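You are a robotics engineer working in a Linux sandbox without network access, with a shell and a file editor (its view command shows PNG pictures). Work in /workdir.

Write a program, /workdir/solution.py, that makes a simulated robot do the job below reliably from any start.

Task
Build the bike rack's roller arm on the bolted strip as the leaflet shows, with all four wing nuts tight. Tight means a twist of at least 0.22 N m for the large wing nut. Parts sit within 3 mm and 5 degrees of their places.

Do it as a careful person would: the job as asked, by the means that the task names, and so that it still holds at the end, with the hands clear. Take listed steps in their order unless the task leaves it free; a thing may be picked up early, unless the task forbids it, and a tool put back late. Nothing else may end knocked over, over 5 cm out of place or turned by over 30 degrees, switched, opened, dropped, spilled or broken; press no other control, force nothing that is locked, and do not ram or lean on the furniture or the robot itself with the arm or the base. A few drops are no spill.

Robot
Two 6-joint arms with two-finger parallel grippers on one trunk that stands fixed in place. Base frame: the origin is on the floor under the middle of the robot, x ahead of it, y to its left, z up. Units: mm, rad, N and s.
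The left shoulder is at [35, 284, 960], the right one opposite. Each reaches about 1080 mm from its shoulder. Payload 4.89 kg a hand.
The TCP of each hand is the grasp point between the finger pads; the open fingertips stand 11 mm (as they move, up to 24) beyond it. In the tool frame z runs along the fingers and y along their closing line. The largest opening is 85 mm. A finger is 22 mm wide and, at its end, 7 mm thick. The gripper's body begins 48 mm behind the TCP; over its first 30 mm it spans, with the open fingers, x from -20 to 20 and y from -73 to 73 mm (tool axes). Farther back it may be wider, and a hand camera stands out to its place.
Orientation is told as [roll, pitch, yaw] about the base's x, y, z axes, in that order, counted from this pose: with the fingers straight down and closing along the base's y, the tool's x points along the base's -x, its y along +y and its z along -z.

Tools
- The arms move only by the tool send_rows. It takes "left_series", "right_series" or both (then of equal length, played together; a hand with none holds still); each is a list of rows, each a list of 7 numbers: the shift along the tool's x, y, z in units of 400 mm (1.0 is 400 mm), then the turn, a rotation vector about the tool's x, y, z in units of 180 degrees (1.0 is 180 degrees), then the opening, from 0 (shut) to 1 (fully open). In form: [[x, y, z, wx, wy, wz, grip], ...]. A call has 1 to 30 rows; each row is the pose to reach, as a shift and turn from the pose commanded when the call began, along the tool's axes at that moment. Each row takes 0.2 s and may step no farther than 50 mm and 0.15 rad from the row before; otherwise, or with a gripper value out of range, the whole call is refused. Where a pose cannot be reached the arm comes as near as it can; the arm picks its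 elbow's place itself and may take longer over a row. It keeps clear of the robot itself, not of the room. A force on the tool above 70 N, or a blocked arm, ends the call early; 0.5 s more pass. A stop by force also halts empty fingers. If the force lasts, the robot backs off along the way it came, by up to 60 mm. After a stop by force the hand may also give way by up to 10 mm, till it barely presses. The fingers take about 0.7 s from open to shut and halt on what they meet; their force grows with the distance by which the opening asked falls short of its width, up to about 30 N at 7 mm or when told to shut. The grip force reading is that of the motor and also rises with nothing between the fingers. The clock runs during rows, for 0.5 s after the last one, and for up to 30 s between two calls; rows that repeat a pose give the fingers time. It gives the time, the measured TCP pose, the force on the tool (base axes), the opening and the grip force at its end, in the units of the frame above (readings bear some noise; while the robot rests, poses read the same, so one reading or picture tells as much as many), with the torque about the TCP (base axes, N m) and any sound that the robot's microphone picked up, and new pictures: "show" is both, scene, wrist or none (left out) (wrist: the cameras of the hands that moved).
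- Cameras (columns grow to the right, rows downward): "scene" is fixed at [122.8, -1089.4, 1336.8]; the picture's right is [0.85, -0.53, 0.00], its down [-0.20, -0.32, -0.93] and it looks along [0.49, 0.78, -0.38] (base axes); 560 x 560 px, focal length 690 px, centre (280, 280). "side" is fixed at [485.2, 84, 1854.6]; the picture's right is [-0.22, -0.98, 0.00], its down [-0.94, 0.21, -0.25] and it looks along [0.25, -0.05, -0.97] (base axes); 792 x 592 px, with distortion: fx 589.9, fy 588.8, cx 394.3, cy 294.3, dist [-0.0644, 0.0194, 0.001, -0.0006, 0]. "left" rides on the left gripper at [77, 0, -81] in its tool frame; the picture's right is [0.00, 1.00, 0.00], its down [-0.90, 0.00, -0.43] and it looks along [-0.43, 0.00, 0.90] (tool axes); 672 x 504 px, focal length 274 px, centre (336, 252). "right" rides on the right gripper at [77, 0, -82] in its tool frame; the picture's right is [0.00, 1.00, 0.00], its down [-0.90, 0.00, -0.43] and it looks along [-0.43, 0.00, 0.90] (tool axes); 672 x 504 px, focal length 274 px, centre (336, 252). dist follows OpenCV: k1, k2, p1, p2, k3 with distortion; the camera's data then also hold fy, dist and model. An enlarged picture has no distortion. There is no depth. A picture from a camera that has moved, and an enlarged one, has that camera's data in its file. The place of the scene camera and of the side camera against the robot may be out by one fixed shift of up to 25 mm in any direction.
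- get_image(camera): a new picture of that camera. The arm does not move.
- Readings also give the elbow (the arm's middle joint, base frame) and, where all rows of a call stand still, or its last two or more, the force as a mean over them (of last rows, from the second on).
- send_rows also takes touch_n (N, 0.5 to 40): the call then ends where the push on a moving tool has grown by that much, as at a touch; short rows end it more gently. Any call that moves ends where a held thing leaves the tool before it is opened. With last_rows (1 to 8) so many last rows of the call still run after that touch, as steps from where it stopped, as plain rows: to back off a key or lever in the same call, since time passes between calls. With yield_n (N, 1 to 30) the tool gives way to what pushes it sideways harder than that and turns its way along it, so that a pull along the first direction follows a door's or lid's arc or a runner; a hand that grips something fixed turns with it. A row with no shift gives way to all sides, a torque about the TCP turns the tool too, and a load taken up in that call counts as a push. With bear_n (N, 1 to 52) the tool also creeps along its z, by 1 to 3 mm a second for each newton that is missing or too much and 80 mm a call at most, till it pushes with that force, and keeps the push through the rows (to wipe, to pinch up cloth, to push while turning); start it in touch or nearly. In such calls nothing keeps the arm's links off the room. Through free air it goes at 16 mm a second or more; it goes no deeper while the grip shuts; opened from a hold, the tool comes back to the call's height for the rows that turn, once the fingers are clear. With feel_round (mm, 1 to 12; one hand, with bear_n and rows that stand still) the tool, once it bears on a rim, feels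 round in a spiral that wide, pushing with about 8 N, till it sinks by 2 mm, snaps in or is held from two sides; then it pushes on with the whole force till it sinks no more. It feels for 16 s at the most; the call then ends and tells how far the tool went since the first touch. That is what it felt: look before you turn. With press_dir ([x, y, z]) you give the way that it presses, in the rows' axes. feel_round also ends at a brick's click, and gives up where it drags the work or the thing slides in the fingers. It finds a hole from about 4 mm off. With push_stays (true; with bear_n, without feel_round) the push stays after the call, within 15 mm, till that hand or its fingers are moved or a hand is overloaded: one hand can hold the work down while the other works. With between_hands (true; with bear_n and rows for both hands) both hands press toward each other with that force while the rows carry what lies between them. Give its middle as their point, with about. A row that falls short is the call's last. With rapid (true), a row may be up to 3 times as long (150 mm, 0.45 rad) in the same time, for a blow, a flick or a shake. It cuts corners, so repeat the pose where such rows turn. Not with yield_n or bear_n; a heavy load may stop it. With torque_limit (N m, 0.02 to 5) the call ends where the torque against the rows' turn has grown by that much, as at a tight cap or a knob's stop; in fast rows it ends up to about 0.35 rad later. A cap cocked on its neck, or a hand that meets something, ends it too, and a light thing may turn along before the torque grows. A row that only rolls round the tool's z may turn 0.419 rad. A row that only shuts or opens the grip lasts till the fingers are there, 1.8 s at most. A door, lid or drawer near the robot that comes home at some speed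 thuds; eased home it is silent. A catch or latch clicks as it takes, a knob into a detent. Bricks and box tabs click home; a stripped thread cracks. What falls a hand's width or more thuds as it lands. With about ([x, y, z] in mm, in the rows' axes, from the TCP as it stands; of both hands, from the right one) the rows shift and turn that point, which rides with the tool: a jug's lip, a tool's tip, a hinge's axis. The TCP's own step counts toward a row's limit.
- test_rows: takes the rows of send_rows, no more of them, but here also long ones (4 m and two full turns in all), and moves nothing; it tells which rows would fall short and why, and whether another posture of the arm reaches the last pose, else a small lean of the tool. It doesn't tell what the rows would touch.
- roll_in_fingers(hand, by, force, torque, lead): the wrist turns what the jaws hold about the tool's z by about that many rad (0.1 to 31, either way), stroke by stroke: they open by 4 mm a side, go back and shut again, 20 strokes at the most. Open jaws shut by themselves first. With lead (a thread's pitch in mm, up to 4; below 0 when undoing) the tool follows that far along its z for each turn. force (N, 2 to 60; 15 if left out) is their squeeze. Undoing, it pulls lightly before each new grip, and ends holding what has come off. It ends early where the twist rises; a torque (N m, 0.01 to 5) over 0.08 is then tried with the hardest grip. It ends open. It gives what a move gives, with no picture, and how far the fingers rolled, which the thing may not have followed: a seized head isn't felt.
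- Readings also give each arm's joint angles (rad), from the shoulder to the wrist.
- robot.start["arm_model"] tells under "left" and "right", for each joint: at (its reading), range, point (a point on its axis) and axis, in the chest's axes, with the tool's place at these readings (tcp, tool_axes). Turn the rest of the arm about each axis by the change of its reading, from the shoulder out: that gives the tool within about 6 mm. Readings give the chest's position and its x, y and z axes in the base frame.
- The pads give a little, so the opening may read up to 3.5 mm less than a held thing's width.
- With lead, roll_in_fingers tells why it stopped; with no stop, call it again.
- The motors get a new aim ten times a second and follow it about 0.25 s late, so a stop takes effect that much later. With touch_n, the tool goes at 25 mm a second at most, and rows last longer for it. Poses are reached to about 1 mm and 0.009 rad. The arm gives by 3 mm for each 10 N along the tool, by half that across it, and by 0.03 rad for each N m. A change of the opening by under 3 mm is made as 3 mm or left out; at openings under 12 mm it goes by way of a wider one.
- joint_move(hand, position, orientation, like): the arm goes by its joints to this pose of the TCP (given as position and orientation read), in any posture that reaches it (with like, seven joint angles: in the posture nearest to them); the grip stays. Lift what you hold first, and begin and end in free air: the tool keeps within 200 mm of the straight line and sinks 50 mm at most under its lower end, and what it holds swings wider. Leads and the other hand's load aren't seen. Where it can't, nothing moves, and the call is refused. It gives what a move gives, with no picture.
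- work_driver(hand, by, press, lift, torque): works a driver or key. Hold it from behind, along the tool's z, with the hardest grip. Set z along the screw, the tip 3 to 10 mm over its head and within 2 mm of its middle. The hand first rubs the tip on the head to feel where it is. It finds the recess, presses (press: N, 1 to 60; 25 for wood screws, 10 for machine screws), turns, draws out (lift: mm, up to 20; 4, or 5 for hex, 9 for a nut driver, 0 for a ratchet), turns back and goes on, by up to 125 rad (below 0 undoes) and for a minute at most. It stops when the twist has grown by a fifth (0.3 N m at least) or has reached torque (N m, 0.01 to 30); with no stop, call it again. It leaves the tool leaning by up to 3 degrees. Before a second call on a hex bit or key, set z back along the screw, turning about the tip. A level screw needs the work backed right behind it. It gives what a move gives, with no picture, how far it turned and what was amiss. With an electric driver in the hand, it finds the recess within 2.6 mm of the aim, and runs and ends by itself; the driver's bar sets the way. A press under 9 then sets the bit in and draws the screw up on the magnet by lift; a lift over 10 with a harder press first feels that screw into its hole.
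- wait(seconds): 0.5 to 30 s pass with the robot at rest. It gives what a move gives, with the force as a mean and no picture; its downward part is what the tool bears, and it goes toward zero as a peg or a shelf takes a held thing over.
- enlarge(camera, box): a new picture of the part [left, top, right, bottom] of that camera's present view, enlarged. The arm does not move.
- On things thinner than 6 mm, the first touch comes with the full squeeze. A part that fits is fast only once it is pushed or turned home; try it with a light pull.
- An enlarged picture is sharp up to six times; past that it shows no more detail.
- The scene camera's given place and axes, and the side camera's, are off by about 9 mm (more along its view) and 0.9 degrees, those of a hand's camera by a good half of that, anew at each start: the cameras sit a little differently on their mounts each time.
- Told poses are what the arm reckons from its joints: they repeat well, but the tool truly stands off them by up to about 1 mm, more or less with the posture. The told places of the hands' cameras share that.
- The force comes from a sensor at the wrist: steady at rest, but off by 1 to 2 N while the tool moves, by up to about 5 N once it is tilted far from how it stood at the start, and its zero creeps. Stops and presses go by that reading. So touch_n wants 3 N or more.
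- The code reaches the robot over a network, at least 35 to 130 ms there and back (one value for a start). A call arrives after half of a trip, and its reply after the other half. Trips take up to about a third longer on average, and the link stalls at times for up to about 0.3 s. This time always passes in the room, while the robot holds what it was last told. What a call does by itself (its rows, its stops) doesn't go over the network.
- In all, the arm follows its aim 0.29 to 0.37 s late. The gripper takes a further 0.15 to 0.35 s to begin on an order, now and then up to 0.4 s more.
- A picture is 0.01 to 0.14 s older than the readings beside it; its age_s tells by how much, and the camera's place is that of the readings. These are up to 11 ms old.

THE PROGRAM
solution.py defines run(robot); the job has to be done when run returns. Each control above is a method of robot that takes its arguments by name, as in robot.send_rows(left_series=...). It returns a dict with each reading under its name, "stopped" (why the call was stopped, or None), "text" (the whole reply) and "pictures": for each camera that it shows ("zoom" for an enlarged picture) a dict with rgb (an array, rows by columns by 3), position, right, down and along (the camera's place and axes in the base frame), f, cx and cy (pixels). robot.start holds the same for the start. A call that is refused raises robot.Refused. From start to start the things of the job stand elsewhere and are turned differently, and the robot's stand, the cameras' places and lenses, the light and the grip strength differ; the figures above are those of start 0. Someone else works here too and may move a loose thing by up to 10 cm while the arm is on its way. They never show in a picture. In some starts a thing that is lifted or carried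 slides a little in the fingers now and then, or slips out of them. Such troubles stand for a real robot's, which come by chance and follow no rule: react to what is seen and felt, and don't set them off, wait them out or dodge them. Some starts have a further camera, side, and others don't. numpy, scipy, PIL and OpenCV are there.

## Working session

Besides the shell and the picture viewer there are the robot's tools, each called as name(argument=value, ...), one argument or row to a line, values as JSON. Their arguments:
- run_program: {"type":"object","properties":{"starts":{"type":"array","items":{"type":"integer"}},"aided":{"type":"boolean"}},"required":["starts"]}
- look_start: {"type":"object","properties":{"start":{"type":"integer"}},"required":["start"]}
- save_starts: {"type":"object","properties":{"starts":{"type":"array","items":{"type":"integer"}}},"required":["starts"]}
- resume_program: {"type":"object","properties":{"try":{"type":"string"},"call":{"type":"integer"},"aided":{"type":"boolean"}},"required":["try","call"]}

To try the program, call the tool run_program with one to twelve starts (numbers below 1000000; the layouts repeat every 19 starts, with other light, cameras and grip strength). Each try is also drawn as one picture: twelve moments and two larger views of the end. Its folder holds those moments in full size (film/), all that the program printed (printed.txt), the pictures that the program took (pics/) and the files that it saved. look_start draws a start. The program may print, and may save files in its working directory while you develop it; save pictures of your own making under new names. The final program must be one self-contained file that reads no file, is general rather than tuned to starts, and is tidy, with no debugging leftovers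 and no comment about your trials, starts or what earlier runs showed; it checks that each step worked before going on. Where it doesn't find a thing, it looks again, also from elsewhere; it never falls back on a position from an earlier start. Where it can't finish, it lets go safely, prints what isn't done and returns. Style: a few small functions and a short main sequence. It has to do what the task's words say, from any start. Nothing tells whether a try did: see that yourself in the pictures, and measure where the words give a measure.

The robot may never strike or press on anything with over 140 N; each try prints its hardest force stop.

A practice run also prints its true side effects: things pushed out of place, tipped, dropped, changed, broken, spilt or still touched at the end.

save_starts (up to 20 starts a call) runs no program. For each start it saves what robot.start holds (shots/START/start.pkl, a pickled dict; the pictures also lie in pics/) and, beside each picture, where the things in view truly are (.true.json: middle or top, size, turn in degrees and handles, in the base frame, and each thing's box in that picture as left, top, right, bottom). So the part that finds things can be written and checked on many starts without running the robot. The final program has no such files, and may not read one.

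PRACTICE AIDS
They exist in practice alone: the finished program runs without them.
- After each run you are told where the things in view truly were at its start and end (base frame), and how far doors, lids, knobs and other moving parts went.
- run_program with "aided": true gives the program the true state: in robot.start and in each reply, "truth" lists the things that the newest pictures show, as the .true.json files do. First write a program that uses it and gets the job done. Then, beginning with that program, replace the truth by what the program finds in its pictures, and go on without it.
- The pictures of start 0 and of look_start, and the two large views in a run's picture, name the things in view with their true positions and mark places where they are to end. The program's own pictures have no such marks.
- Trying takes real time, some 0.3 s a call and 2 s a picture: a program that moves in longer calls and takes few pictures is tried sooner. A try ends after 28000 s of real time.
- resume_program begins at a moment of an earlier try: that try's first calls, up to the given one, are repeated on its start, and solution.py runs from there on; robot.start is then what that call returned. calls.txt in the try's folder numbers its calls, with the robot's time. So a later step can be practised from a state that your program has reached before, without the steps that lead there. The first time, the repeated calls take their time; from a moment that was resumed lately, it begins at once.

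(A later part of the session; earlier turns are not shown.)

```bash
cd /workdir && cat src/8_handle.py
```

```text
# ---------------------------------------------------------------- getting about and looking round

CRUISE, HOVER = 145.0, 68.0  # the least heights of the empty hand over the mat: to cross it, to look at a part
VIEWPOINTS = [(-25, 245), (-25, -245), (130, 90), (130, -90), (60, 450), (60, -450), (-170, 150), (-170, -150)]


def lowest(arm, T, opening):
    """The height of the lowest point of hand and load."""
    return apply(T, np.vstack([hand_points(round(opening), round(opening)), arm.carried()]))[:, 2].min()


def raised(arm, T, height, opening):
    return shifted(T, max(0, height - lowest(arm, T, opening)) * Z)


def room_at(arm, relief, T, margin=8, opening=FULL_OPENING):
    room = arm.headroom(relief, T, opening, arm.width, margin)
    return min(room, relief.headroom(apply(T, arm.carried()), margin)) if arm.load else room


def carrying_height(bench):
    """Just over the loose parts, so that a load that slips does not fall far."""
    return 10 + max([bench.frame[2, 3] + 25] + [part.points[:, 2].max() for part in bench.loose])


def inward(bench, arm, relief):
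    """Two poses that lift a load just clear and draw it in from the table's edge; else no poses."""
    x, y, _ = apply(inv(bench.frame) @ arm.T @ arm.held, arm.load.shape.centre)
    by = bench.frame[:3, :3] @ [max(0, MAT_X[0] + 45 - x), min(0, MAT_Y[1] - 20 - y), 6]
    for height, share in itertools.product((9, 22), (1, 0.6)) if norm(by) > 10 else ():
        up = raised(arm, arm.T, bench.frame[2, 3] + height, arm.width)
        if min(room_at(arm, relief, T, 6, arm.width) for T in arm.between(up, shifted(up, share * by), 10)) > 6:
            return [up, shifted(up, share * by)]
    return []


def low_way(bench, arm, relief, start, target):
    """The two ends of the first stretch toward a target, as far as a load can stay low; else no poses."""
    height = carrying_height(bench)
    up = arm.drawn_in(raised(arm, start, height, arm.width))
    over = arm.drawn_in(shifted(target, (height - lowest(arm, target, arm.width)) * Z))
    way = list(itertools.takewhile(lambda T: room_at(arm, relief, T, 24) > 6, arm.between(up, over, 20)))
    return [up, way[-1]] if way else []


def travel(bench, arm, target, opening=None):
    """Rise, cross over whatever stands in between, and come down at the target."""
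    for other in bench.arms:
        if other is not arm and norm((other.T - other.home)[:3, 3]) > 20:
            travel(bench, other, other.home)
    relief, way = bench.relief(), [arm.T]
    if arm.load:
        way += inward(bench, arm, relief)
        way += low_way(bench, arm, relief, way[-1], target)
    least, margin = (carrying_height(bench), 16) if arm.load else (bench.frame[2, 3] + CRUISE, 8)
    for height in np.arange(least, bench.frame[2, 3] + CRUISE + 200, 25):
        up, over = (arm.drawn_in(raised(arm, T, height, arm.width)) for T in (way[-1], target))
        if min(room_at(arm, relief, T, margin) for T in arm.between(up, over, 30)) > 6:
            break
    if opening is not None:
        arm.move(up)
        arm.asked = opening
    arm.move(*way[1:], up, over, target)


def overlook(bench, arm, spot):
    """A wide view from high over a spot of the mat."""
    x, y, _ = apply(inv(bench.frame), spot)
    above = apply(bench.frame, [min(x, MAT_X[1]), min(y, MAT_Y[1]), 380])
    travel(bench, arm, arm.drawn_in(pose(above, DOWN)))
    return arm.look_wide()


def find_bench(left, right):
    """Find the strip from above, and make the two arms agree on where it is."""
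    right.move(right.home)
    for x, y in ((700, 0), (620, 160), (620, -120), (780, 80)):
        left.move(left.drawn_in(pose([x, y, 1110], turn(Y, -8) @ DOWN)))
        rough, match = rough_bench(left.view(left.enlarge((0, 0), left.lens.size)))
        if match < 0.6:
            continue
        views = [overlook(Bench(rough, [left, right]), arm, apply(rough, [*spot, 0]))
                 for arm, spot in zip((left, right), VIEWPOINTS)]
        (frame, share), (other, other_share) = (exact_bench(view, rough) for view in views)
        if min(share, other_share) > SURE:
            bench, shift = Bench(frame, [left, right]), (frame - other)[:3, 3]
            right.shift, right.T, views[1].T = shift, shifted(right.T, shift), shifted(views[1].T, shift)
            for view in views:
                take_stock(bench, view)
            return bench
    raise Mishap("the bolted strip was not found")


def survey(bench, kind, spots):
    """Look down from over the spots, then from further places for as long as a part of the kind is missing."""
    further = apply(bench.frame, np.c_[VIEWPOINTS, np.zeros(len(VIEWPOINTS))])
    further = sorted(further, key=lambda spot: norm(spot - spots[0])) if spots else further
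    for spot in itertools.chain(spots, itertools.takewhile(lambda _: bench.lacks(kind), further)):
        arm = max(bench.arms, key=lambda arm: (spot[1] + 40) * arm.shoulder[1])
        view = overlook(bench, arm, spot)
        take_stock(bench, view)
        if bench.lacks(kind) and (part := search_odd_places(bench, view, kind)):
            bench.note(part)
            take_stock(bench, view)


# ---------------------------------------------------------------- taking and setting down

def nearest_alike(kind, T, to):
    """Of the moves that leave a part looking the same, the one that brings T nearest to a pose."""
    alike = symmetries(kind)
    return alike[np.einsum("kij,ij->k", (T @ alike)[:, :3, :3], to[:3, :3]).argmax()]


def locate(bench, arm, part, radius, least=SEEN):
    """Look closely at a loose part and bring its pose up to date."""
    view = arm.look(part.points, radius + 6)
    before, (part.T, part.share) = part.T, refit(bench, part, view, radius)
    if part.share < SURE and radius > 10:
        anyhow = identify(bench, view.behind(bench.things(part)), apply(before, part.shape.centre), [part.kind], True)
        if anyhow and anyhow.share > part.share + 0.08:
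            part.T = anyhow.T
            part.T, part.share = refit(bench, part, view, 2)
    part.T = part.T @ nearest_alike(part.kind, part.T, before)
    if part.share < least or bench.on_seat(part):
        part.T, part.share = before, min(part.share, least)
        bench.phantoms.append(part.centre)
        raise Mishap(f"the {part.kind} is not where it was")
    if part.share > SURE:
        bench.note(part)


def in_sight(bench, arm, part, T):
    """Whether other parts would leave the camera a view of this one from a pose of the tool."""
    return arm.lens.behind(bench.things(part), T @ arm.eye).screened(part.points).mean() < 0.3


def lookout(bench, arm, part, hover):
    """The hover pose, or else one nearby from which the part can be seen."""
    relief = bench.relief()
    others = (arm.drawn_in(raised(arm, pose(part.centre) @ spin(Z, a) @ pose(R=DOWN), part.centre[2] + height, 60))
              for height in (HOVER, CRUISE) for a in (0, 45, -45, 90, -90, 135, -135, 180))
    others = (T for T in others if abs(arm.twist(T)) < TWIST_LIMIT and room_at(arm, relief, T) > 6)
    return next((T for T in itertools.chain([hover], others) if in_sight(bench, arm, part, T)), hover)


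def reaim(bench, plan, before, within):
    """The tool's pose for a part that was planned at another pose; None if that calls for a new plan."""
    part, was = plan.part, apply(before, plan.part.shape.centre)
    shift, yaw = part.centre - was, rotvec(part.T[:3, :3] @ before[:3, :3].T) * Z
    tool = pose(was + shift * [1, 1, part.kind != "nut"], turn(yaw)) @ pose(-was) @ plan.tool
    lacking = max(0, CLEARANCE - plan.arm.headroom(bench.relief(part), tool, plan.opening, plan.grasp.width, 0))
    near = norm(shift) < within and norm(yaw) < 0.2 and angle_between(part.T, before) < (12 if within > 4 else 25)
    return shifted(tool, lacking * Z) if near and lacking < 2 and plan.arm.spare_reach(tool) > -3 else None


def squeezed(part, held, grasp):
    """A part's pose in the tool's frame, turned as in the grasp, once the pads have squared and centred it."""
    held = held @ nearest_alike(part.kind, held, inv(grasp.T))
    contact, line = apply(held, grasp.contact), (held @ grasp.T)[:3, 1]
    return pose(contact * [1, 0, 1], swing(line, Y)) @ pose(-contact) @ held


def draw_out(bench, arm):
    """Draw the held part out from under any other part, which it would take along as it rises."""
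    relief = Relief(bench.frame, bench.things())
    poses = [shifted(arm.T, [*p, 15]) for far in (0, 8, 16, 26, 38) for p in ring(far, 16)]
    free = next((T for T in poses if relief.headroom(apply(T, arm.carried()), 2) > 0), poses[0])
    if free is not poses[0]:
        arm.feel((free, 3), touch=10)


def pick(bench, plan):
    """Take a part as planned. Gives False, with the hand empty, if a closer look calls for a new plan."""
    arm, part, planned = plan.arm, plan.part, plan.part.T
    height = max(bench.frame[2, 3] + HOVER, part.points[:, 2].max() + 15)
    hover = arm.drawn_in(raised(arm, plan.tool, height, plan.opening))
    outlook = lookout(bench, arm, part, hover)
    travel(bench, arm, outlook, plan.opening)
    locate(bench, arm, part, 26)
    tool = reaim(bench, plan, planned, 6)
    if tool is None:
        return False
    if outlook is not hover:
        travel(bench, arm, hover)
    back = way_up(tool)
    above = arm.drawn_in(raised(arm, shifted(tool, 20 * back), height - 6, plan.opening))
    touched = arm.feel((above, 5), (shifted(tool, 20 * back), 5), (shifted(tool, 4 * back), 5), (tool, 1.5))
    if touched and (arm.T - tool)[2, 3] > 3.5:
        arm.move(shifted(arm.T, 10 * back))
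        raise Mishap(f"something is in the way of the {part.kind}")
    floor, planned, plan.tool = arm.T[2, 3] + 1 if touched else -np.inf, part.T, tool
    if in_sight(bench, arm, part, arm.T):
        locate(bench, arm, part, 7, 0.7 * SEEN)
    tool = reaim(bench, plan, planned, 4)
    if tool is None:
        return False
    arm.settle(shifted(tool, max(0, floor - tool[2, 3]) * Z), 0.6 if part.kind == "nut" else 1.2)
    if plan.grasp.lands and not arm.feel((shifted(tool, -4 * Z), 0.7), touch=4) and (tool - arm.T)[2, 3] > 3.3:
        arm.move(tool)
    arm.grasp = plan.grasp
    arm.take(part)
    arm.held = squeezed(part, inv(arm.T) @ part.T, plan.grasp)
    bench.loose.remove(part)
    if bench.relief().headroom(part.points) > 10:  # it lay on top of something unknown
        bench.clutter.append(prism(ring(35, 12), -70, 0).at(pose(part.centre)))
    draw_out(bench, arm)
    return True


def check_hold(arm, view):
    """Fit the held part's pose in the hand anew; gives whether it has stayed about as it was."""
    shape, before, axes = arm.load.shape, arm.T @ arm.held, arm.T[:3, :3]
    twist = 10 * (arm.load.kind == "nut" and arm.grasp.mounts)  # a nut that is held by its boss may turn about it
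    T, share = max((fit(shape, before @ spin(Z, a), view, [1.5, 0.4, 0.5, 0.7, 2, 0.7 + twist / 3], axes, 0.3)
                    for a in {0, twist, -twist}), key=lambda entry: entry[1])
    contact = pose(apply(arm.T, [0, 0, fingertip(arm.width) - 6]))
    slid = [shifted(contact @ spin(axes[:, 1], a) @ inv(contact) @ T, -drop * Z)
            for a in range(-24, 25, 8) for drop in (0, 3, 6, 10)]
    other, its_share = best_fit(shape, slid, view, 6, [3, 0.5, 2, 1.5, 8, 2], 4, axes=axes, least=0.3)
    if its_share > max(1.15 * share, SEEN):
        T, share = other, its_share
    if share > 0.7 * SEEN:
        arm.held = inv(arm.T) @ T
    return norm(apply(arm.T @ arm.held, shape.points) - apply(before, shape.points), axis=1).max() < 4


def set_down(bench, arm, goals, short=7):
    """Set the held part down on the mat in one of the goal poses, and see how it lies."""
    part, relief, height = arm.load, bench.relief(), carrying_height(bench)
    place = best_place(arm, arm.grasp, arm.held, goals, relief, short)
    if place.tool is None:
        raise Mishap(f"there is no room for the {part.kind}")
    travel(bench, arm, arm.drawn_in(raised(arm, place.tool, height, arm.width)))
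    check_hold(arm, arm.look(apply(arm.T, arm.carried()), 12))
    goal = goals[np.argmin([angle_between(T, place.tool @ arm.held) for T in goals])]
    tool = best_place(arm, arm.grasp, arm.held, goal[None], relief, short).tool
    if tool is None:
        tool = shifted(place.tool, max(0, -relief.headroom(apply(place.tool, arm.carried()))) * Z)
    above = arm.drawn_in(raised(arm, tool, height - 6, arm.width))
    arm.feel((above, 5), (shifted(tool, 4 * Z), 5), (shifted(tool, -4 * Z), 1.2), touch=5)
    if (arm.T - tool)[2, 3] > 8 and part.share:
        bench.clutter.append(prism(ring(25, 12), 0, 60).at(pose(goal[:3, 3])))
        raise Mishap(f"something is in the way of the {part.kind}")
    resting = rests_near(Part(part.kind, arm.T @ arm.held))[0]
    part.T, part.moves = bench.ground().rested(part.shape, resting, resting[:3, 3] + 1e4 * Z), part.moves + 1
    bench.loose.append(part)
    arm.let_go(place.opening)
    clear = shifted(arm.T, 20 * way_up(arm.T))
    arm.move(arm.drawn_in(clear), arm.drawn_in(raised(arm, clear, bench.frame[2, 3] + HOVER, arm.width)))
    if in_sight(bench, arm, part, arm.T):
        locate(bench, arm, part, 20)


def shove(bench, plan):
    """Push a part out into the open with shut fingers, and see where it has got to."""
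    arm, part = plan.arm, plan.part
    travel(bench, arm, arm.drawn_in(raised(arm, plan.tool, part.points[:, 2].max() + HOVER, 0)), plan.opening)
    arm.feel((shifted(plan.tool, 6 * Z), 5), (shifted(plan.tool, -3 * Z), 1), touch=4)
    rise = max((arm.T - plan.tool)[2, 3] + 0.6, -0.8) * Z
    if rise[2] > 4 or arm.feel((shifted(plan.tool, rise), 2), (shifted(plan.goals, rise), 5), touch=7):
        raise Mishap(f"the {part.kind} could not be pushed far")
    survey(bench, part.kind, [arm.T[:3, 3]])


def put_aside(bench, arm, neatly):
    """Set the held part down where it lay at first, or else at any free place; if not neatly, with the hand upright."""
    part, relief = Part(arm.load.kind, arm.T @ arm.held), bench.relief()
    as_held = turns(24) @ pose(R=(arm.T[:3, :3] if neatly else DOWN) @ arm.held[:3, :3])
    choices = [goals for attitudes_there in resting_turns(part.kind) * neatly + [as_held]
               for goals, _ in resting_goals(bench, part, part.centre, attitudes_there)]
    for short, goals in itertools.product((7, 25), choices):
        if best_place(arm, arm.grasp, arm.held, goals, relief, short).tool is not None:
            return set_down(bench, arm, goals, short)
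    raise Mishap(f"there is no room for the {part.kind}")


# ---------------------------------------------------------------- putting parts on the bolts

NUDGES = [(0, 0)] + [r * np.array(d) for r in (0.9, 1.8) for d in ((1, 0), (-1, 0), (0, 1), (0, -1))] + [(0, 0)]


def bolts_of(seat):
    return dict(fork=INNER, cover=BOLT_Y).get(seat.kind, (seat.T[1, 3],))


def standoff(bench, arm, seat, entry, relief, rank):
    """A pose near the entry from which the camera sees both the held part and the tips of its bolts."""
    tips = apply(bench.strip, [(*p, z) for y in bolts_of(seat) for p in ring(5.5, 8, (0, y))
                               for z in (BOLT_TOP, BOLT_TOP - 9)])

    def cost(T):
        hidden = arm.sight(T).behind(arm.load.shape.at(T @ arm.held)).screened(tips).mean()
        unfit = arm.spare_reach(T) < 0 or room_at(arm, relief, T) < 2
        return norm((T - entry)[:2, 3]) + 200 * hidden + 300 * unfit

    shifts = [np.zeros(2)] + [p for radius in (10, 20, 30, 42, 56) for p in ring(radius, 12)]
    return arm.drawn_in(sorted((shifted(entry, [*p, 18]) for p in shifts), key=cost)[2 * rank])


def find_bolts(bench, arm, seat, view):
    """Fit the strip, which is loose in its cleats, to the tips of the seat's bolts."""
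    ys, T, slack = bolts_of(seat), bench.strip, 3.0
    view = view.behind(arm.load.shape.at(arm.T @ arm.held))
    if seat.kind in ("washer", "nut"):  # the bare bolt mirrors the cover, so that its edges are faint
        shape, slack = bolt_in_cover(ys[0], seat.kind == "nut"), 0.5
        T = best_fit(shape, [T], view, 7, [3, 3, 0.3, 0, 0, 0.5], least=0.3)[0]
    T, share = best_fit(bolt_tips(ys), [T], view.behind(bench.things()), 2.4 * slack,
                        [slack, slack, 0.3, 0, 0, 1.5 * (len(ys) > 1)], least=0.3)
    if share > SEEN:
        bench.strip = T
    return share > SEEN


def align(bench, arm, seat):
    """Bring the held part just over its bolts. Gives the plan to mount it, and the tool's pose as it enters."""
    for attempt in range(4):
        relief = bench.relief()
        plan = best_mount(bench, arm, arm.grasp, arm.held, seat, relief)
        if plan.tool is None:
            break
        goal, middle = inv(bench.strip) @ plan.tool @ arm.held, arm.load.shape.centre
        depth = BOLT_TOP + middle[2] - apply(goal, middle)[2]
        outlook = standoff(bench, arm, seat, shifted(plan.tool, depth * Z), relief, attempt)
        clear = min(room_at(arm, relief, T) for T in arm.between(arm.T, outlook, 10)) > 2
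        if clear and angle_between(arm.T, outlook) < 10:
            arm.move(outlook)
        else:
            travel(bench, arm, outlook)
        tips = apply(bench.strip, [(0, y, z) for y in bolts_of(seat) for z in (BOLT_TOP, BOLT_TOP - 20)])
        view = arm.look(np.vstack([apply(arm.T, arm.carried()), tips]), 12)
        if check_hold(arm, view) & find_bolts(bench, arm, seat, view):
            plan.tool = bench.strip @ goal @ inv(arm.held)
            entry = shifted(plan.tool, depth * Z)
            arm.move(shifted(entry, 10 * Z), shifted(entry, 3 * Z))
            arm.settle(shifted(entry, 3 * Z), 0.4)
            return plan, entry
    raise Mishap(f"the {seat.kind} could not be lined up with its bolt")


def lower(arm, target):
    """Lower the held part to the target, nudging it sideways wherever it catches. Gives whether it got there."""
    for nudge in NUDGES:
        height = (arm.T - target)[2, 3]
        legs = ((height + 1, 2), (max(height - 7, 2), 1.5), (2, 3.5), (-1, 1.5))
        arm.feel(*((shifted(target, [*nudge, z]), step) for z, step in legs))
        if (arm.T - target)[2, 3] < 3:
            return True
    return False


def jiggle(arm):
    """Nudge a part to either side with the fingers ajar, so that no end of it stays on the shoulder of a bolt."""
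    arm.let_go(arm.grasp.width + 4)
    arm.follow([arm.T @ pose(y * Y) for y in (2, 3.5, 3.5, 0, -2, -3.5, -3.5, 0)], touch_n=15)


def seen_on_bolt(bench, arm, seat, gaps):
    """Look for a part at these heights over its seat. Gives how high it is on its bolts, or None."""
    poses = [shifted(bench.strip @ seat.T, gap * Z) for gap in gaps]
    view = arm.look(np.vstack(apply(np.array(poses), seat.shape.points)), 10).behind(bench.things() + bench.bolts())
    yaws = dict(spacer=(0, 15, 30)).get(seat.kind, (0,))
    slack = [1, 1, 0.7, 0.5, 0.5, 8 if len(yaws) > 1 else 0.5]
    T, share = max((best_fit(seat.shape, [T @ spin(Z, a) for a in yaws], view, 3, slack, least=0.25) for T in poses),
                   key=lambda entry: entry[1])
    holes = apply(inv(bench.strip) @ T, [(0, y - seat.T[1, 3], 0) for y in bolts_of(seat)])
    return holes[:, 2].max() - seat.T[2, 3] if share > 0.8 * SEEN else None


def gap_to_seat(bench, arm, seat):
    """How far over its seat the part that was let go has come to rest."""
    for rise in (0, 25, 25):
        if rise:
            arm.feel((arm.drawn_in(shifted(arm.T, rise * Z)), 5), touch=15)
        for gaps in ([0], np.arange(4, BOLT_TOP - seat.T[2, 3], 2)):
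            if (gap := seen_on_bolt(bench, arm, seat, gaps)) is not None:
                return gap
    raise Mishap(f"the {seat.kind} is not on its bolt")


def mount(bench, arm, seat):
    """Thread the held part on its bolts, lower it as far as the hand can go, and let it sink to its seat."""
    part, (plan, entry) = arm.load, align(bench, arm, seat)
    for _ in range(4):
        with suppress(Slip):
            if not lower(arm, plan.tool) and (entry - arm.T)[2, 3] < 7:
                arm.feel((shifted(entry, 15 * Z), 4), touch=15)
                plan, entry = align(bench, arm, seat)
                continue
        if seat.kind == "cover":
            jiggle(arm)
        arm.let_go(plan.opening)
        gap = gap_to_seat(bench, arm, seat)
        if gap < 3:
            return
        arm.feel((shifted(entry, (seat.T[2, 3] + gap - BOLT_TOP) * Z), 3))
        arm.take(part)
    raise Mishap(f"the {seat.kind} does not go down its bolt")
```

```bash
cd /workdir && cat src/8_nuts.py src/9_main.py src/5_bench.py; cat tmp/b1.py; cat dev/rp.py
```

```text
# ---------------------------------------------------------------- the wing nuts

TIGHT = 0.7             # N m at the wrist: enough for the thread's friction, and for the stack to settle
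TURNING_OPENING = 48.0  # lets the wings pass


def roll(arm, degrees, step, **options):
    """Turn about the tool's axis, or about the held nut's, and follow the thread."""
    angles = np.linspace(0, degrees, int(np.ceil(abs(degrees) / step)) + 1)[1:]
    centre = arm.held[:3, 3] if arm.load else np.zeros(3)
    return arm.send([[*(centre - turn(Z, a) @ centre + PITCH * a / 360 * Z), 0, 0, np.radians(a), arm.asked]
                     for a in angles], **options)


def stroke_left(arm):
    return arm.twist(arm.T) + TWIST_LIMIT - 10


def start_thread(bench, arm, seat):
    """Set the held nut on its bolt and turn it till the thread draws it down."""
    for _ in range(3):
        entry = align(bench, arm, seat)[1]
        if tilt_of(arm.held) > 3.5:
            raise Mishap("the nut sits askew in the fingers")
        arm.feel((shifted(entry, -5 * Z), 1.2), touch=5)
        top, stroke = arm.T[2, 3], stroke_left(arm)
        if entry[2, 3] - top > 0.8:
            roll(arm, stroke, 21, bear_n=5)
            if top - arm.T[2, 3] > 0.5:
                return
            roll(arm, -stroke, 21, bear_n=2)
        arm.feel((shifted(arm.T, 15 * Z), 3), touch=15)
    raise Mishap("the nut does not take the thread")


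def regrip(arm):
    """Take the nut on the bolt, first going back by half a turn if the wrist is at its end."""
    if stroke_left(arm) < 10:
        arm.asked, back = 0.0, [[0, 0, 0, 0, 0, -angle] for angle in np.linspace(0, np.pi, 9)]
        arm.send([[*row, TURNING_OPENING] for row in back] + [[*back[-1], arm.asked]])
    elif arm.asked:
        arm.grip(0)
    if not 13.5 < arm.width < 24:
        arm.grip(TURNING_OPENING)
        raise Mishap("the nut is not on its bolt")


def tighten(arm, zero):
    """Turn the nut by small steps. Gives whether it got tight."""
    for _ in range(40):
        regrip(arm)
        roll(arm, np.clip(20 * (TIGHT - arm.moment[2] + zero), 3, 8), 4)
        if arm.moment[2] - zero > TIGHT:
            return True
    return False


def run_down(arm):
    """Turn a started nut stroke by stroke till it meets its washer, and tighten it."""
    zero = arm.moment[2]
    for _ in range(22):
        regrip(arm)
        if roll(arm, stroke_left(arm), 22.5, torque_limit=0.1) and tighten(arm, zero):
            break
    arm.grip(TURNING_OPENING)


def screw_on(bench, arm, seat):
    start_thread(bench, arm, seat)
    foot = apply(bench.strip, [0, seat.T[1, 3], BOLT_TOP - NUT_ENTRY - 1.5 * PITCH])
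    nut = pose(foot, levelled(arm.T @ arm.held)[:3, :3])
    tools = [arm.leaned_in(nut @ arm.grasp.T, apply(nut, arm.grasp.contact), lean) for lean in range(5)]
    arm.let_go(TURNING_OPENING)
    arm.settle(next((T for T in tools if arm.spare_reach(T) > 0), tools[-1]), 0.5)
    run_down(arm)
    bench.screwed.append((arm, arm.T))


def try_nut(bench, arm, tool):
    """Go back to a nut that was screwed on and take up any slack. Gives whether it is tight."""
    for _ in range(2):
        with suppress(Mishap):
            travel(bench, arm, shifted(tool, 30 * Z), TURNING_OPENING)
            arm.feel((tool, 4))
            tight = tighten(arm, arm.moment[2])
            arm.grip(TURNING_OPENING)
            if tight:
                return True
    return False


# ---------------------------------------------------------------- the job

def empty_hands(bench):
    for arm, neatly in itertools.product(bench.arms, (True, True, False, False)):
        with suppress(Mishap):
            if arm.load:
                put_aside(bench, arm, neatly)


def carry_out(bench, plan, seat):
    """Make one planned move. Gives whether it filled the seat."""
    if plan.grasp is None:
        shove(bench, plan)
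        return False
    if not pick(bench, plan):
        return False
    if plan.goals is not None:
        set_down(bench, plan.arm, plan.goals)
        return False
    (screw_on if seat.kind == "nut" else mount)(bench, plan.arm, seat)
    return True


def fell_into_place(bench, seat):
    """Whether a part that slipped has come to rest on the seat; it then counts as loose no longer."""
    for part in bench.loose:
        if part.kind == seat.kind and norm(part.centre - apply(bench.strip, seat.centre)) < 2.5 and tilt_of(part.T) < 4:
            bench.loose.remove(part)
            return True
    return False


def fill(bench, seat):
    """Put a part on a seat, first clearing away what it would shut in. After a mishap, look round and go on."""
    troubles = 0
    for _ in range(30):
        if fell_into_place(bench, seat):
            return
        plan = plan_clearing(bench)
        plan = plan if plan.part else plan_for(bench, seat)
        try:
            if not plan.part:
                raise Mishap(f"no {seat.kind} can be taken")
            if carry_out(bench, plan, seat):
                return
        except Mishap as trouble:
            print(f"Trying again: {trouble}.")
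            troubles += 1 if plan.part else 3
            if plan.part:
                plan.part.misses.append(plan.tool)
            empty_hands(bench)
            if troubles > 9 or any(arm.load for arm in bench.arms):
                break
            suspects = [plan.part] if plan.part else [part for part in bench.loose if part.kind == seat.kind]
            with suppress(Mishap):
                survey(bench, (plan.part or seat).kind, [part.centre for part in suspects])
    raise Mishap(f"no {seat.kind} could be put on")


def clear_hands(bench):
    empty_hands(bench)
    for arm in sorted(bench.arms, key=lambda arm: -norm((arm.T - arm.home)[:3, 3])):
        with suppress(Mishap):
            travel(bench, arm, arm.home)


def run(robot):
    try:
        bench = find_bench(Arm(robot, "left"), Arm(robot, "right"))
    except Mishap as trouble:
        print(f"Nothing is built: {trouble}.")
        return
    try:
        for seat in SEATS:
            fill(bench, seat)
            bench.mounted.append(seat)
        slack = sum(not try_nut(bench, arm, tool) for arm, tool in bench.screwed)
        print(f"Not done: {slack} wing nuts are not tight." if slack else
              "The roller arm is built and its wing nuts are tight.")
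    except Mishap as trouble:
        missing = ", ".join(seat.kind for seat in SEATS[len(bench.mounted):])
        print(f"Not done: {trouble}. Still to do: {missing or 'checking the wing nuts'}.")
    clear_hands(bench)
# ---------------------------------------------------------------- the bench and what lies on it

@dataclass(eq=False)
class Part:
    kind: str
    T: np.ndarray
    share: float = 0.6  # how well the last picture bore it out
    moves: int = 0      # how often it was set down elsewhere
    misses: list = field(default_factory=list)  # the tool's poses in which taking it went wrong

    @property
    def shape(self):
        return SHAPE[self.kind]

    @property
    def centre(self):
        return apply(self.T, self.shape.centre)

    @property
    def points(self):
        return apply(self.T, self.shape.points)


SEATS = [Part(kind, pose([0, y, z])) for kind, ys, z in LEAFLET for y in ys]  # in the strip's frame


class Relief:
    """A height map of the bench with the given solids on it."""
    CELL, XS, YS = 2.0, np.arange(-340, 340, 2.0), np.arange(-760, 760, 2.0)

    def __init__(self, frame, solids):
        self.frame, self.grown = frame, {}
        x, y = np.meshgrid(self.XS, self.YS, indexing="ij")
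        self.top = np.where((MAT_X[0] <= x) & (x <= MAT_X[1]) & (abs(y) <= MAT_Y[1]), 0, TABLE).astype(np.float32)
        leaflet = (x > LEAFLET_FOOT) & (abs(y) < 225)
        self.top[leaflet] = np.minimum(TABLE + (x[leaflet] - LEAFLET_FOOT) * 2.75, 280)
        self.top[(x > WALL) | ((x > DOOR[0]) & (y > DOOR[1]))] = 2000
        for solid in solids:
            corners = apply(inv(frame), solid.corners)
            outline, cover = cv2.convexHull(self.cells(corners, 16)[:, ::-1].copy()), np.zeros(self.top.shape, np.uint8)
            cv2.fillConvexPoly(cover, outline, 1, shift=4)
            np.maximum(self.top, corners[:, 2].max(), out=self.top, where=cover > 0)

    def cells(self, points, fine=1):
        cells = (points[..., :2] - [self.XS[0], self.YS[0]]) / self.CELL
        return np.rint(cells.clip(0, np.array(self.top.shape) - 1) * fine).astype(np.int32)

    def headroom(self, points, margin=0):
        """The least height of the points over whatever lies under them or within margin to the side."""
        n = 2 * round(margin / self.CELL) + 1
        if n not in self.grown:
            self.grown[n] = (cv2.dilate if n > 0 else cv2.erode)(self.top, np.ones((abs(n), abs(n)), np.uint8))
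        points = apply(inv(self.frame), points)
        cells = self.cells(points)
        return (points[..., 2] - self.grown[n][cells[..., 0], cells[..., 1]]).min(-1)

    def rested(self, shape, T, eye, margin=0):
        """The pose, moved along the line of sight till the shape rests on the bench."""
        ray = apply(T, shape.centre) - eye
        return shifted(T, -self.headroom(apply(T, shape.points), margin) * ray / ray[2])


class Bench:
    """What is known of the bench: its level frame, the loose strip, the parts and other things."""

    def __init__(self, frame, arms):
        self.frame, self.strip, self.arms = frame, frame, arms
        self.loose, self.mounted, self.clutter = [Part(kind, frame @ pose(p)) for kind, p in RESTS], [], []
        self.screwed = []   # for each nut on its bolt, the arm that turned it and the tool's last pose
        self.phantoms = []  # places where a close look showed no part after all

    def lacks(self, kind):
        known = sum(part.kind == kind and part.share > SURE for part in self.loose + self.mounted)
        return known < sum(seat.kind == kind for seat in SEATS)

    def on_seat(self, part):
        """Whether what was taken for a loose part is in truth one that has been mounted."""
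        return any(seat.kind == part.kind and norm(part.centre - apply(self.strip, seat.centre)) < 10
                   for seat in self.mounted)

    def note(self, part):
        """Enter a part in the list, in place of whatever was thought to lie there."""
        self.loose = [old for old in self.loose
                      if old.kind != part.kind or norm(old.centre - part.centre) > 14] + [part]
        self.clutter = [thing for thing in self.clutter if norm((thing.centre - part.centre)[:2]) > 35]

    def things(self, without=None):
        """The solids of all parts, which hide what lies behind them."""
        loose = [solid for part in self.loose if part is not without for solid in part.shape.at(part.T)]
        return loose + [solid for part in self.mounted for solid in part.shape.at(self.strip @ part.T)]

    def bolts(self):
        return [bolt.at(self.strip) for bolt in BOLTS]

    def fixtures(self):
        return [f.at(self.frame) for f in FIXTURES] + [STRIP.solids[0].at(self.strip)] + self.bolts()

    def relief(self, without=None, finished=False, under=np.inf):
        """The bench's heights as they are, or with the roller arm finished, or only of what reaches under a height."""
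        to_come = [solid for seat in SEATS * finished for solid in seat.shape.at(self.strip @ seat.T)]
        solids = self.fixtures() + self.things(without) + self.clutter + to_come
        return Relief(self.frame, [solid for solid in solids if solid.corners[:, 2].min() < under])

    def ground(self, height=-np.inf):
        """What loose parts may rest on: the low fixtures, and the fork and the cover if they lie under that height."""
        boards = [solid for part in self.loose if part.kind in BOARDS for solid in part.shape.at(part.T)]
        boards += [solid for part in self.mounted if part.kind in BOARDS
                   for solid in part.shape.at(self.strip @ part.T)]
        low = [f.at(self.frame) for f in FIXTURES + STRIP.solids[:1] if f.corners[:, 2].max() <= BOARD]
        return Relief(self.frame, low + [solid for solid in boards if solid.corners[:, 2].max() < height + 6])


exec(open('dev/rp.py').read())
TR={'034_start7028':(44,-18,18.5,-1),'034_start7034':(130,-2,19.5,0),'034_start7031':(44,-44,19.5,3),'034_start7502':(58,-49,14.6,0)}
out={}
for name,(x,y,z,yaw) in TR.items():
    folder='runs/'+name; S=[s for s in states(folder) if s['tag']=='odd' and s['mounted']==11][:5]
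    for st in S:
        b=restore(st,None); arm=min(b.arms,key=lambda a:norm((a.T@a.eye-st['view'])[:3,3])); b.loose=[p for p in b.loose if p.kind!='cover']
        v=wide(folder,st['call'],st['view'],arm); clear=v.behind(b.things()); sh=SHAPE['cover']
        G=[b.frame@pose([x,y,z],turn(Z,yaw+a)@turn(Y,c))@pose(-sh.centre) for c in range(0,180,10) for a in (-2,0,2)]
        T,s=best_fit(sh,G,clear,8,[3,3,3,2,8,2],8,least=0.3,all_round=True)
        s9=fit(sh,T,clear,[1,1,1,1,1,1],least=0.9,all_round=True)[1]
        L=inv(b.frame)@T; w=clear.visible_edges(sh,T)[3].sum()
        rel=Relief(b.frame,b.fixtures()+b.things()); P=apply(T,sh.points)
        print(name,st['call'],'eye',apply(inv(b.frame),v.T[:3,3]).round(),'share %.2f least.9 %.2f seen %.2f'%(s,s9,w),apply(L,sh.centre).round(),'normal',(L[:3,2]*np.sign(L[2,2])).round(2),'hr %.0f %.0f'%(rel.headroom(P,-4),rel.headroom(P,6)),flush=True)
        if s>out.get(name,(0,))[0]: out[name]=(s,T,st)
pickle.dump(out,open('tmp/cov.pkl','wb'))
# replay helpers: exec after off.py
exec(open('dev/off.py').read())
_s=open('dev/dbg.py').read()
exec(_s[_s.index('def restore('):_s.index('def dump(')]); exec(_s[_s.index("def states("):_s.index("@wrap('roll')")]); exec(_s[_s.index('def dpose('):_s.index('LAST = {}')])
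@lru_cache(None)
def picmap(folder):
    calls=[int(l.split()[0]) for l in open(folder+'/calls.txt') if 'enlarge' in l]
    files=sorted(glob.glob(folder+'/pics/*_zoom.png'),key=lambda f:int(os.path.basename(f).split('_')[0]))
    return dict(zip(calls[len(calls)-len(files):],files))
def pic(folder,call): return load(picmap(folder)[call])
def scene(folder,st):
    b=restore(st,None); arm=b.arms[st.get('side')=='right']
    tool=st['view']@inv(arm.eye)
    return b,arm,View(pic(folder,st['call']),st['view'],arm.fingers(tool))
def wide(folder,last,T,arm):
    P=[pic(folder,c) for c in range(last-3,last+1)]
    a, b, c, d = (np.asarray(tile["rgb"], np.float32)[..., :3] + 1 for tile in P)
    top, bottom = (np.hstack([l, r * np.median(l[:, -2:] / r[:, :2], (0, 1))]) for l, r in ((a, b), (c, d)))
    return View(dict(P[0],rgb=np.vstack([top, bottom * np.median(top[-2:] / bottom[:2], (0, 1))])),T,arm.fingers(T@inv(arm.eye)))
```

```bash
cd /workdir && cat src/2_edges.py; cat dev/ed.py; cat dev/x10.py
```

```text
# ---------------------------------------------------------------- shapes

def ring(radius, n=40, at=(0, 0)):
    a = (np.arange(n) + 0.5) * 2 * np.pi / n
    return np.c_[np.cos(a), np.sin(a)] * radius + at


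def rectangle(dx, dy, at=(0, 0)):
    return np.array([[dx, -dy], [dx, dy], [-dx, dy], [-dx, -dy]], float) + at


def outward(outline):
    """An anticlockwise outline in the plane z = 0, and the normals of its sides."""
    flat = np.c_[outline, np.zeros(len(outline))]
    return flat, unit(np.cross(np.roll(flat, -1, 0) - flat, Z))


class Solid:
    """A convex body."""

    def __init__(self, corners, normals):
        self.corners, self.normals, self.offsets = corners, normals, (corners @ normals.T).max(0)
        self.centre = corners.mean(0)
        self.radius = norm(corners - self.centre, axis=1).max()

    def at(self, T):
        return Solid(apply(T, self.corners), self.normals @ T[:3, :3].T)

    def hides(self, points, eye, margin):
        """Which points lie behind the body, grown by margin, as seen from eye."""
        rate, room = (eye - points) @ self.normals.T, self.offsets + margin - points @ self.normals.T
        t = room / np.where(abs(rate) < 1e-9, 1e-9, rate)
        return np.where(rate < 0, t, 0).max(1).clip(0) < np.where(rate >= 0, t, 1).min(1)


def prism(outline, z0, z1):
    flat, normals = outward(outline)
    return Solid(np.vstack([flat + z0 * Z, flat + z1 * Z]), np.vstack([normals, Z, -Z]))


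def box(xs, ys, zs):
    return prism(rectangle(np.ptp(xs) / 2, np.ptp(ys) / 2, (np.mean(xs), np.mean(ys))), *zs)


class Shape:
    """A body made of prisms: points along its edges, and its convex pieces."""

    def __init__(self, step=1.5):
        self.step, self.solids = step, []
        self.edges = np.zeros((0, 13))  # point, stretch of edge, both faces' normals, seen only in outline

    def edge(self, a, b, n1, n2, T=np.eye(4), smooth=False):
        n = max(1, round(norm(b - a) / self.step))
        points = apply(T, a + (b - a) * (np.arange(n)[:, None] + 0.5) / n)
        rest = np.r_[T[:3, :3] @ (b - a) / n, T[:3, :3] @ n1, T[:3, :3] @ n2, smooth]
        self.edges = np.vstack([self.edges, np.c_[points, np.tile(rest, (n, 1))]])

    def add(self, outline, z0, z1, T=np.eye(4), pieces=None, bevel=0.0):
        flat, normals = outward(outline)
        top, bottom = (z1 - bevel) * Z, (z0 + bevel) * Z
        for a, b, n, before in zip(flat, np.roll(flat, -1, 0), normals, np.roll(normals, 1, 0)):
            self.edge(a + top, b + top, n, Z, T)
            self.edge(a + bottom, b + bottom, n, -Z, T)
            self.edge(a + bottom, a + top, n, before, T, smooth=True)
        self.solids += [prism(piece, z0, z1).at(T) for piece in pieces or [outline]]
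        return self

    def drill(self, radius, z0, z1, places=((0, 0),)):
        for place in places:
            rim = outward(ring(radius, 24, place))[0]
            for a, b in zip(rim, np.roll(rim, -1, 0)):
                self.edge(a + z1 * Z, b + z1 * Z, Z, Z)
                self.edge(a + z0 * Z, b + z0 * Z, -Z, -Z)
        return self

    def at(self, T):
        return [solid.at(T) for solid in self.solids]

    @cached_property
    def points(self):
        return self.edges[::1 + len(self.edges) // 400, :3]

    @cached_property
    def centre(self):
        return (self.edges[:, :3].min(0) + self.edges[:, :3].max(0)) / 2


# ---------------------------------------------------------------- fitting shapes to pictures

SEEN, SURE = 0.45, 0.58  # shares of a shape's edges that a picture bears out


class View:
    """A picture with its camera's pose; screens are the solids known to stand in the way."""

    def __init__(self, picture, T, screens=()):
        self.T, self.screens, self.rgb = T, list(screens), np.asarray(picture["rgb"])[..., :3]
        self.f, self.centre = picture["f"], np.array([picture["cx"], picture["cy"]]) - 0.5
        self.size = np.array(self.rgb.shape[1::-1])
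        self.light = cv2.GaussianBlur((self.rgb.astype(np.float32) / 255) ** 2.2, (0, 0), 0.8)
        self.tone = np.sqrt(255 * self.light ** (1 / 2.2) + 8)

    def behind(self, screens, T=None):
        """The same picture with further screens, or as if taken from another pose."""
        view = copy.copy(self)
        view.screens, view.T = self.screens + screens, self.T if T is None else T
        return view

    def project(self, points):
        q = apply(inv(self.T), points)
        return q[..., :2] / np.maximum(q[..., 2:], 1) * self.f + self.centre

    def inside(self, uv, border=3):
        return ((uv > border) & (uv < self.size - 1 - border)).all(-1)

    def screened(self, points):
        hidden, eye = ~self.inside(self.project(points)), self.T[:3, 3]
        if self.screens:
            towards = np.array([solid.centre for solid in self.screens]) - eye
            grazing = (towards ** 2).sum(1) - np.array([solid.radius + 1 for solid in self.screens]) ** 2
            near = (unit(points - eye) @ towards.T > np.sqrt(grazing.clip(0))).any(0) | (grazing < 0)
            for solid in itertools.compress(self.screens, near):
                hidden |= solid.hides(points, eye, 1.0)
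        return hidden

    def visible_edges(self, shape, T):
        """The shape's edge points that can be seen: the points, their pixels, normals and weights.

        The weights add up to 1 if nothing stands in the way."""
        eye, e = apply(inv(T), self.T[:3, 3]), shape.edges
        front1, front2 = (((eye - e[:, :3]) * e[:, k:k + 3]).sum(1) > 0 for k in (6, 9))
        e = e[np.where(e[:, 12] > 0, front1 ^ front2, front1 | front2)]
        if len(shape.solids) > 1:
            e = e[~np.any([solid.hides(e[:, :3], eye, -0.25) for solid in shape.solids], 0)]
        points = apply(T, e[:, :3])
        uv, seen = self.project(points), ~self.screened(points)
        along = self.project(apply(T, e[:, :3] + 0.1 * e[:, 3:6])) - uv + 1e-9
        length = norm(along, axis=1)
        return e[seen, :3], uv[seen], unit(along[seen, ::-1]) * [1, -1], length[seen] / length.sum()

    def find_edges(self, uv, normal, span):
        """For each edge point the best edge in the picture within span (pixels), and its clearness."""
        s = np.arange(-int(span) - 2, int(span) + 3)
        line = uv[:, None] + s[None, :, None] * normal[:, None]
        profile = sum(sample(self.light, line + k * normal[:, None, ::-1] * [1, -1]) for k in (-2, 0, 2)) / 3
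        profile *= 3.6 * (profile.mean(1, keepdims=True) + 0.003) ** -0.77
        slope = norm(profile[:, 2:] - profile[:, :-2], axis=2)
        left, mid, right, s = slope[:, :-2], slope[:, 1:-1], slope[:, 2:], s[2:-2]
        clear = np.where((mid >= left) & (mid > right), mid ** 2 / (mid ** 2 + 0.5 ** 2), 0)
        best = (clear * np.exp(-(s / span) ** 2)).argmax(1)
        a, b, c, clear = (v[np.arange(len(best)), best] for v in (left, mid, right, clear))
        offset = s[best] + np.clip(0.5 * (c - a) / np.maximum(2 * b - a - c, 1e-6), -0.5, 0.5)
        return uv + offset[:, None] * normal, clear

    def top_view(self, image, frame, xs, ys):
        """The image laid on the frame's plane z = 0, and where it has any content."""
        uv = self.project(apply(frame, np.stack(np.broadcast_arrays(xs[:, None], ys[None], 0.0), -1)))
        return sample(image, uv), self.inside(uv)


def sample(image, uv):
    uv = uv.astype(np.float32)
    return cv2.remap(image, uv[..., 0], uv[..., 1], cv2.INTER_LINEAR, borderMode=cv2.BORDER_REPLICATE)


def shrunk(image, k, blur):
    return cv2.GaussianBlur(cv2.resize(image, None, fx=k, fy=k, interpolation=cv2.INTER_AREA), (0, 0), blur)


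def blot(image, uv, pen):
    """Blank out the hull of these pixels."""
    hull = cv2.convexHull(np.rint(uv).astype(np.int32))
    cv2.fillConvexPoly(image, hull, 0)
    cv2.polylines(image, [hull], True, 0, pen)


def fit(shape, T, view, slack, axes=np.eye(3), least=0.0, all_round=False):
    """Fit a shape's pose to a view; it may shift (3 x mm) and turn (3 x degrees) by about slack along the axes.

    Gives the pose and the share of the edges in view (of at least so much of all) that the picture bears out.
    With all_round, that share is low unless edges of every direction are borne out."""
    sigma, x = np.r_[slack[:3], np.radians(slack[3:])] + 1e-6, np.zeros(6)
    steps, centre = np.diag([0.1] * 3 + [0.002] * 3), apply(T, shape.centre)
    scale = view.f / max(apply(inv(view.T), centre)[2], 30)

    def nudged(by):
        R = turn(axes @ by[3:])
        return pose(centre + axes @ by[:3] - R @ centre, R) @ T

    for reach in (3, 2, 1.2, 0.7, 0.5):
        points, uv, normal, weight = view.visible_edges(shape, nudged(x))
        if len(points) < 15:
            return T, 0.0
        found, clear = view.find_edges(uv, normal, max(reach * scale, 1.5))
        e, *moved = (((view.project(apply(nudged(at), points)) - found) * normal).sum(1) / scale
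                     for at in (x, *(x + steps)))
        J, dx = (np.array(moved) - e).T / steps.sum(0), np.zeros(6)
        for width in (1, 0.5, 0.3):
            w = clear * weight / weight.mean() / (1 + ((e + J @ dx) / (width * reach)) ** 2) ** 2 / (0.5 * reach) ** 2
            dx = -np.linalg.solve(J.T * w @ J + np.diag(sigma ** -2), J.T * w @ e + x / sigma ** 2)
        x += dx
    support = clear * np.exp(-0.5 * ((e + J @ dx) / max(0.35, 0.9 / scale)) ** 2)
    facing = weight * (ring(1, 24) @ normal.T) ** 4 + 1e-9
    weakest = (facing @ support / facing.sum(1)).min() if all_round else 1
    return nudged(x), min(weight @ support / max(weight.sum(), least), weakest + 0.25)


def search(shape, guesses, view, radius, keep, ignored=()):
    """Slide each guessed pose sideways by up to radius (mm); gives the poses that match the picture best.

    What is seen of the ignored solids does not count."""
    camera, outline = inv(view.T), apply(guesses[0], shape.points)
    scale = view.f / max(apply(camera, outline.mean(0))[2], 30)
    pixels, margin = view.project(outline), 1.3 * scale * (radius + 25)
    low = np.clip(pixels.min(0) - margin, 0, view.size - 20).astype(int)
    high = np.clip(pixels.max(0) + margin, low + 20, view.size).astype(int)
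    step = 1.3 if radius < 12 else max(2.0, radius / 17)
    k = min(1.0, 2 / step / scale)
    tone = shrunk(view.tone[low[1]:high[1], low[0]:high[0]], k, 0.6)
    g = (cv2.Sobel(tone, cv2.CV_32F, 1, 0) + 1j * cv2.Sobel(tone, cv2.CV_32F, 0, 1)) / 4
    field = (g * g).sum(2) / ((abs(g) ** 2).sum(2) + 0.7 ** 2)  # the edges' doubled directions
    field = np.dstack([field.real, field.imag]).astype(np.float32)
    for solid in ignored:
        blot(field, (view.project(solid.corners) - low + 0.5) * k - 0.5, 3)
    field = cv2.GaussianBlur(field, (0, 0), 1.2)
    ticks = np.arange(-(radius // step), radius // step + 1) * step
    shifts = np.array([(x, y, 0) for x in ticks for y in ticks if np.hypot(x, y) <= radius + 0.6])
    ranked = []
    for T in guesses:
        points, _, normal, length = view.visible_edges(shape, T)
        if len(points) < 15:
            continue
        some = np.searchsorted(length.cumsum(), np.linspace(0.005, 0.995, 50 + len(points) // 8) * length.sum())
        doubled = (normal[some] @ [1, 1j]) ** 2
        weight = np.exp(3 * (doubled[:, None] / doubled).real).sum(1) ** -0.5  # rare directions count more
        q = (apply(camera @ T, points[some]) + (shifts @ camera[:3, :3].T)[:, None]).astype(np.float32)
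        seen = sample(field, (q[..., :2] / q[..., 2:] * view.f + view.centre - low + 0.5) * k - 0.5)
        match = (seen[..., 0] * doubled.real + seen[..., 1] * doubled.imag) @ weight / weight.sum()
        ranked.append((match.max(), shifted(T, shifts[match.argmax()])))
    return [T for _, T in sorted(ranked, key=lambda entry: -entry[0])[:keep]]


def best_fit(shape, guesses, view, radius, slack, keep=3, **options):
    fits = [fit(shape, T, view, slack, **options) for T in search(shape, guesses, view, radius, keep)]
    return max(fits, key=lambda entry: entry[1], default=(guesses[0], 0.0))


def sub(f,a,b):
    s=open(f).read(); assert s.count(a)==1,(f,a,s.count(a)); open(f,'w').write(s.replace(a,b))
def between(f,a,b,new):
    s=open(f).read(); i=s.index(a); j=s.index(b,i) if b else len(s); open(f,'w').write(s[:i]+new+s[j:])


# ================= drop test (dev): open the fingers in the first seconds of a carry, small parts only
import re
_n = int(re.search(r'start(\d+)', os.getcwd()).group(1)); RNG = np.random.default_rng(_n); ARMED = [False]; DROPS = [0]; CAP = 2300; STACK = dict(flange='roller' if _n % 2 else 'spacer', spacer='spacer')
@wrap('fill')
def _(f, b, seat):
    DROPS[0] = 0
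    try: f(b, seat)
    except Mishap as e:
        log('PRINT FAILED', e); raise
@wrap('pick')
def _(f, b, plan):
    ARMED[0] = False; r = f(b, plan)
    if r and RNG.random() < dict(fork=0.6, cover=0.6, flange=0.3, roller=0.25, spacer=0.25, washer=0.15, nut=0.45)[plan.part.kind] * 0.4 ** DROPS[0]:
        ARMED[0] = int(RNG.integers(2, 16 if plan.part.kind not in BOARDS else 9))
    k = plan.part.kind
    if r and _n >= 7500 and k in STACK:
        arm, part = plan.arm, plan.part
        under = [p for p in b.loose if p.kind == STACK[k] and tilt_of(p.T) < 4]
        tools = [shifted(arm.T, np.r_[(p.centre - part.centre)[:2] + [5, -4], p.points[:, 2].max() + 4 - part.points[:, 2].min()]) for p in under]
        tools = [T for T in tools if arm.spare_reach(T) > 0]
        if tools:
            del STACK[k]; ARMED[0] = False
            travel(b, arm, tools[0]); part.T = arm.T @ arm.held; arm.let_go(arm.grasp.width + 14); arm.move(shifted(arm.T, 40 * Z))
            log('PRINT DROP STACKED', k, apply(inv(b.frame), part.centre).round()); raise Slip('dropped')
    return r
@wrapm('send')
def _(f, arm, rows, **k):
    if ARMED[0] and arm.load and not k and len(rows) >= 3:
        rows = np.array(rows, float); n = min(ARMED[0], len(rows) - 2); ARMED[0] = False; DROPS[0] += 1
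        rows[n:, 6] = min(85, arm.grasp.width + 10); lost, arm.load = arm.load, None
        f(arm, rows[:n + 4]); lost.T = arm.T @ arm.held
        log('PRINT DROP', lost.kind, 'row', n, apply(inv(BENCH.frame), lost.centre).round()); raise Slip('dropped')
    return f(arm, rows, **k)
def run_down(arm):
    for _ in range(2): regrip(arm); roll(arm, stroke_left(arm), 22.5)
    arm.grip(TURNING_OPENING)
def try_nut(*a): return True
def print(*a):
    log('PRINT', *a)
    if 'Trying' not in a[0]: _print(*a)
```

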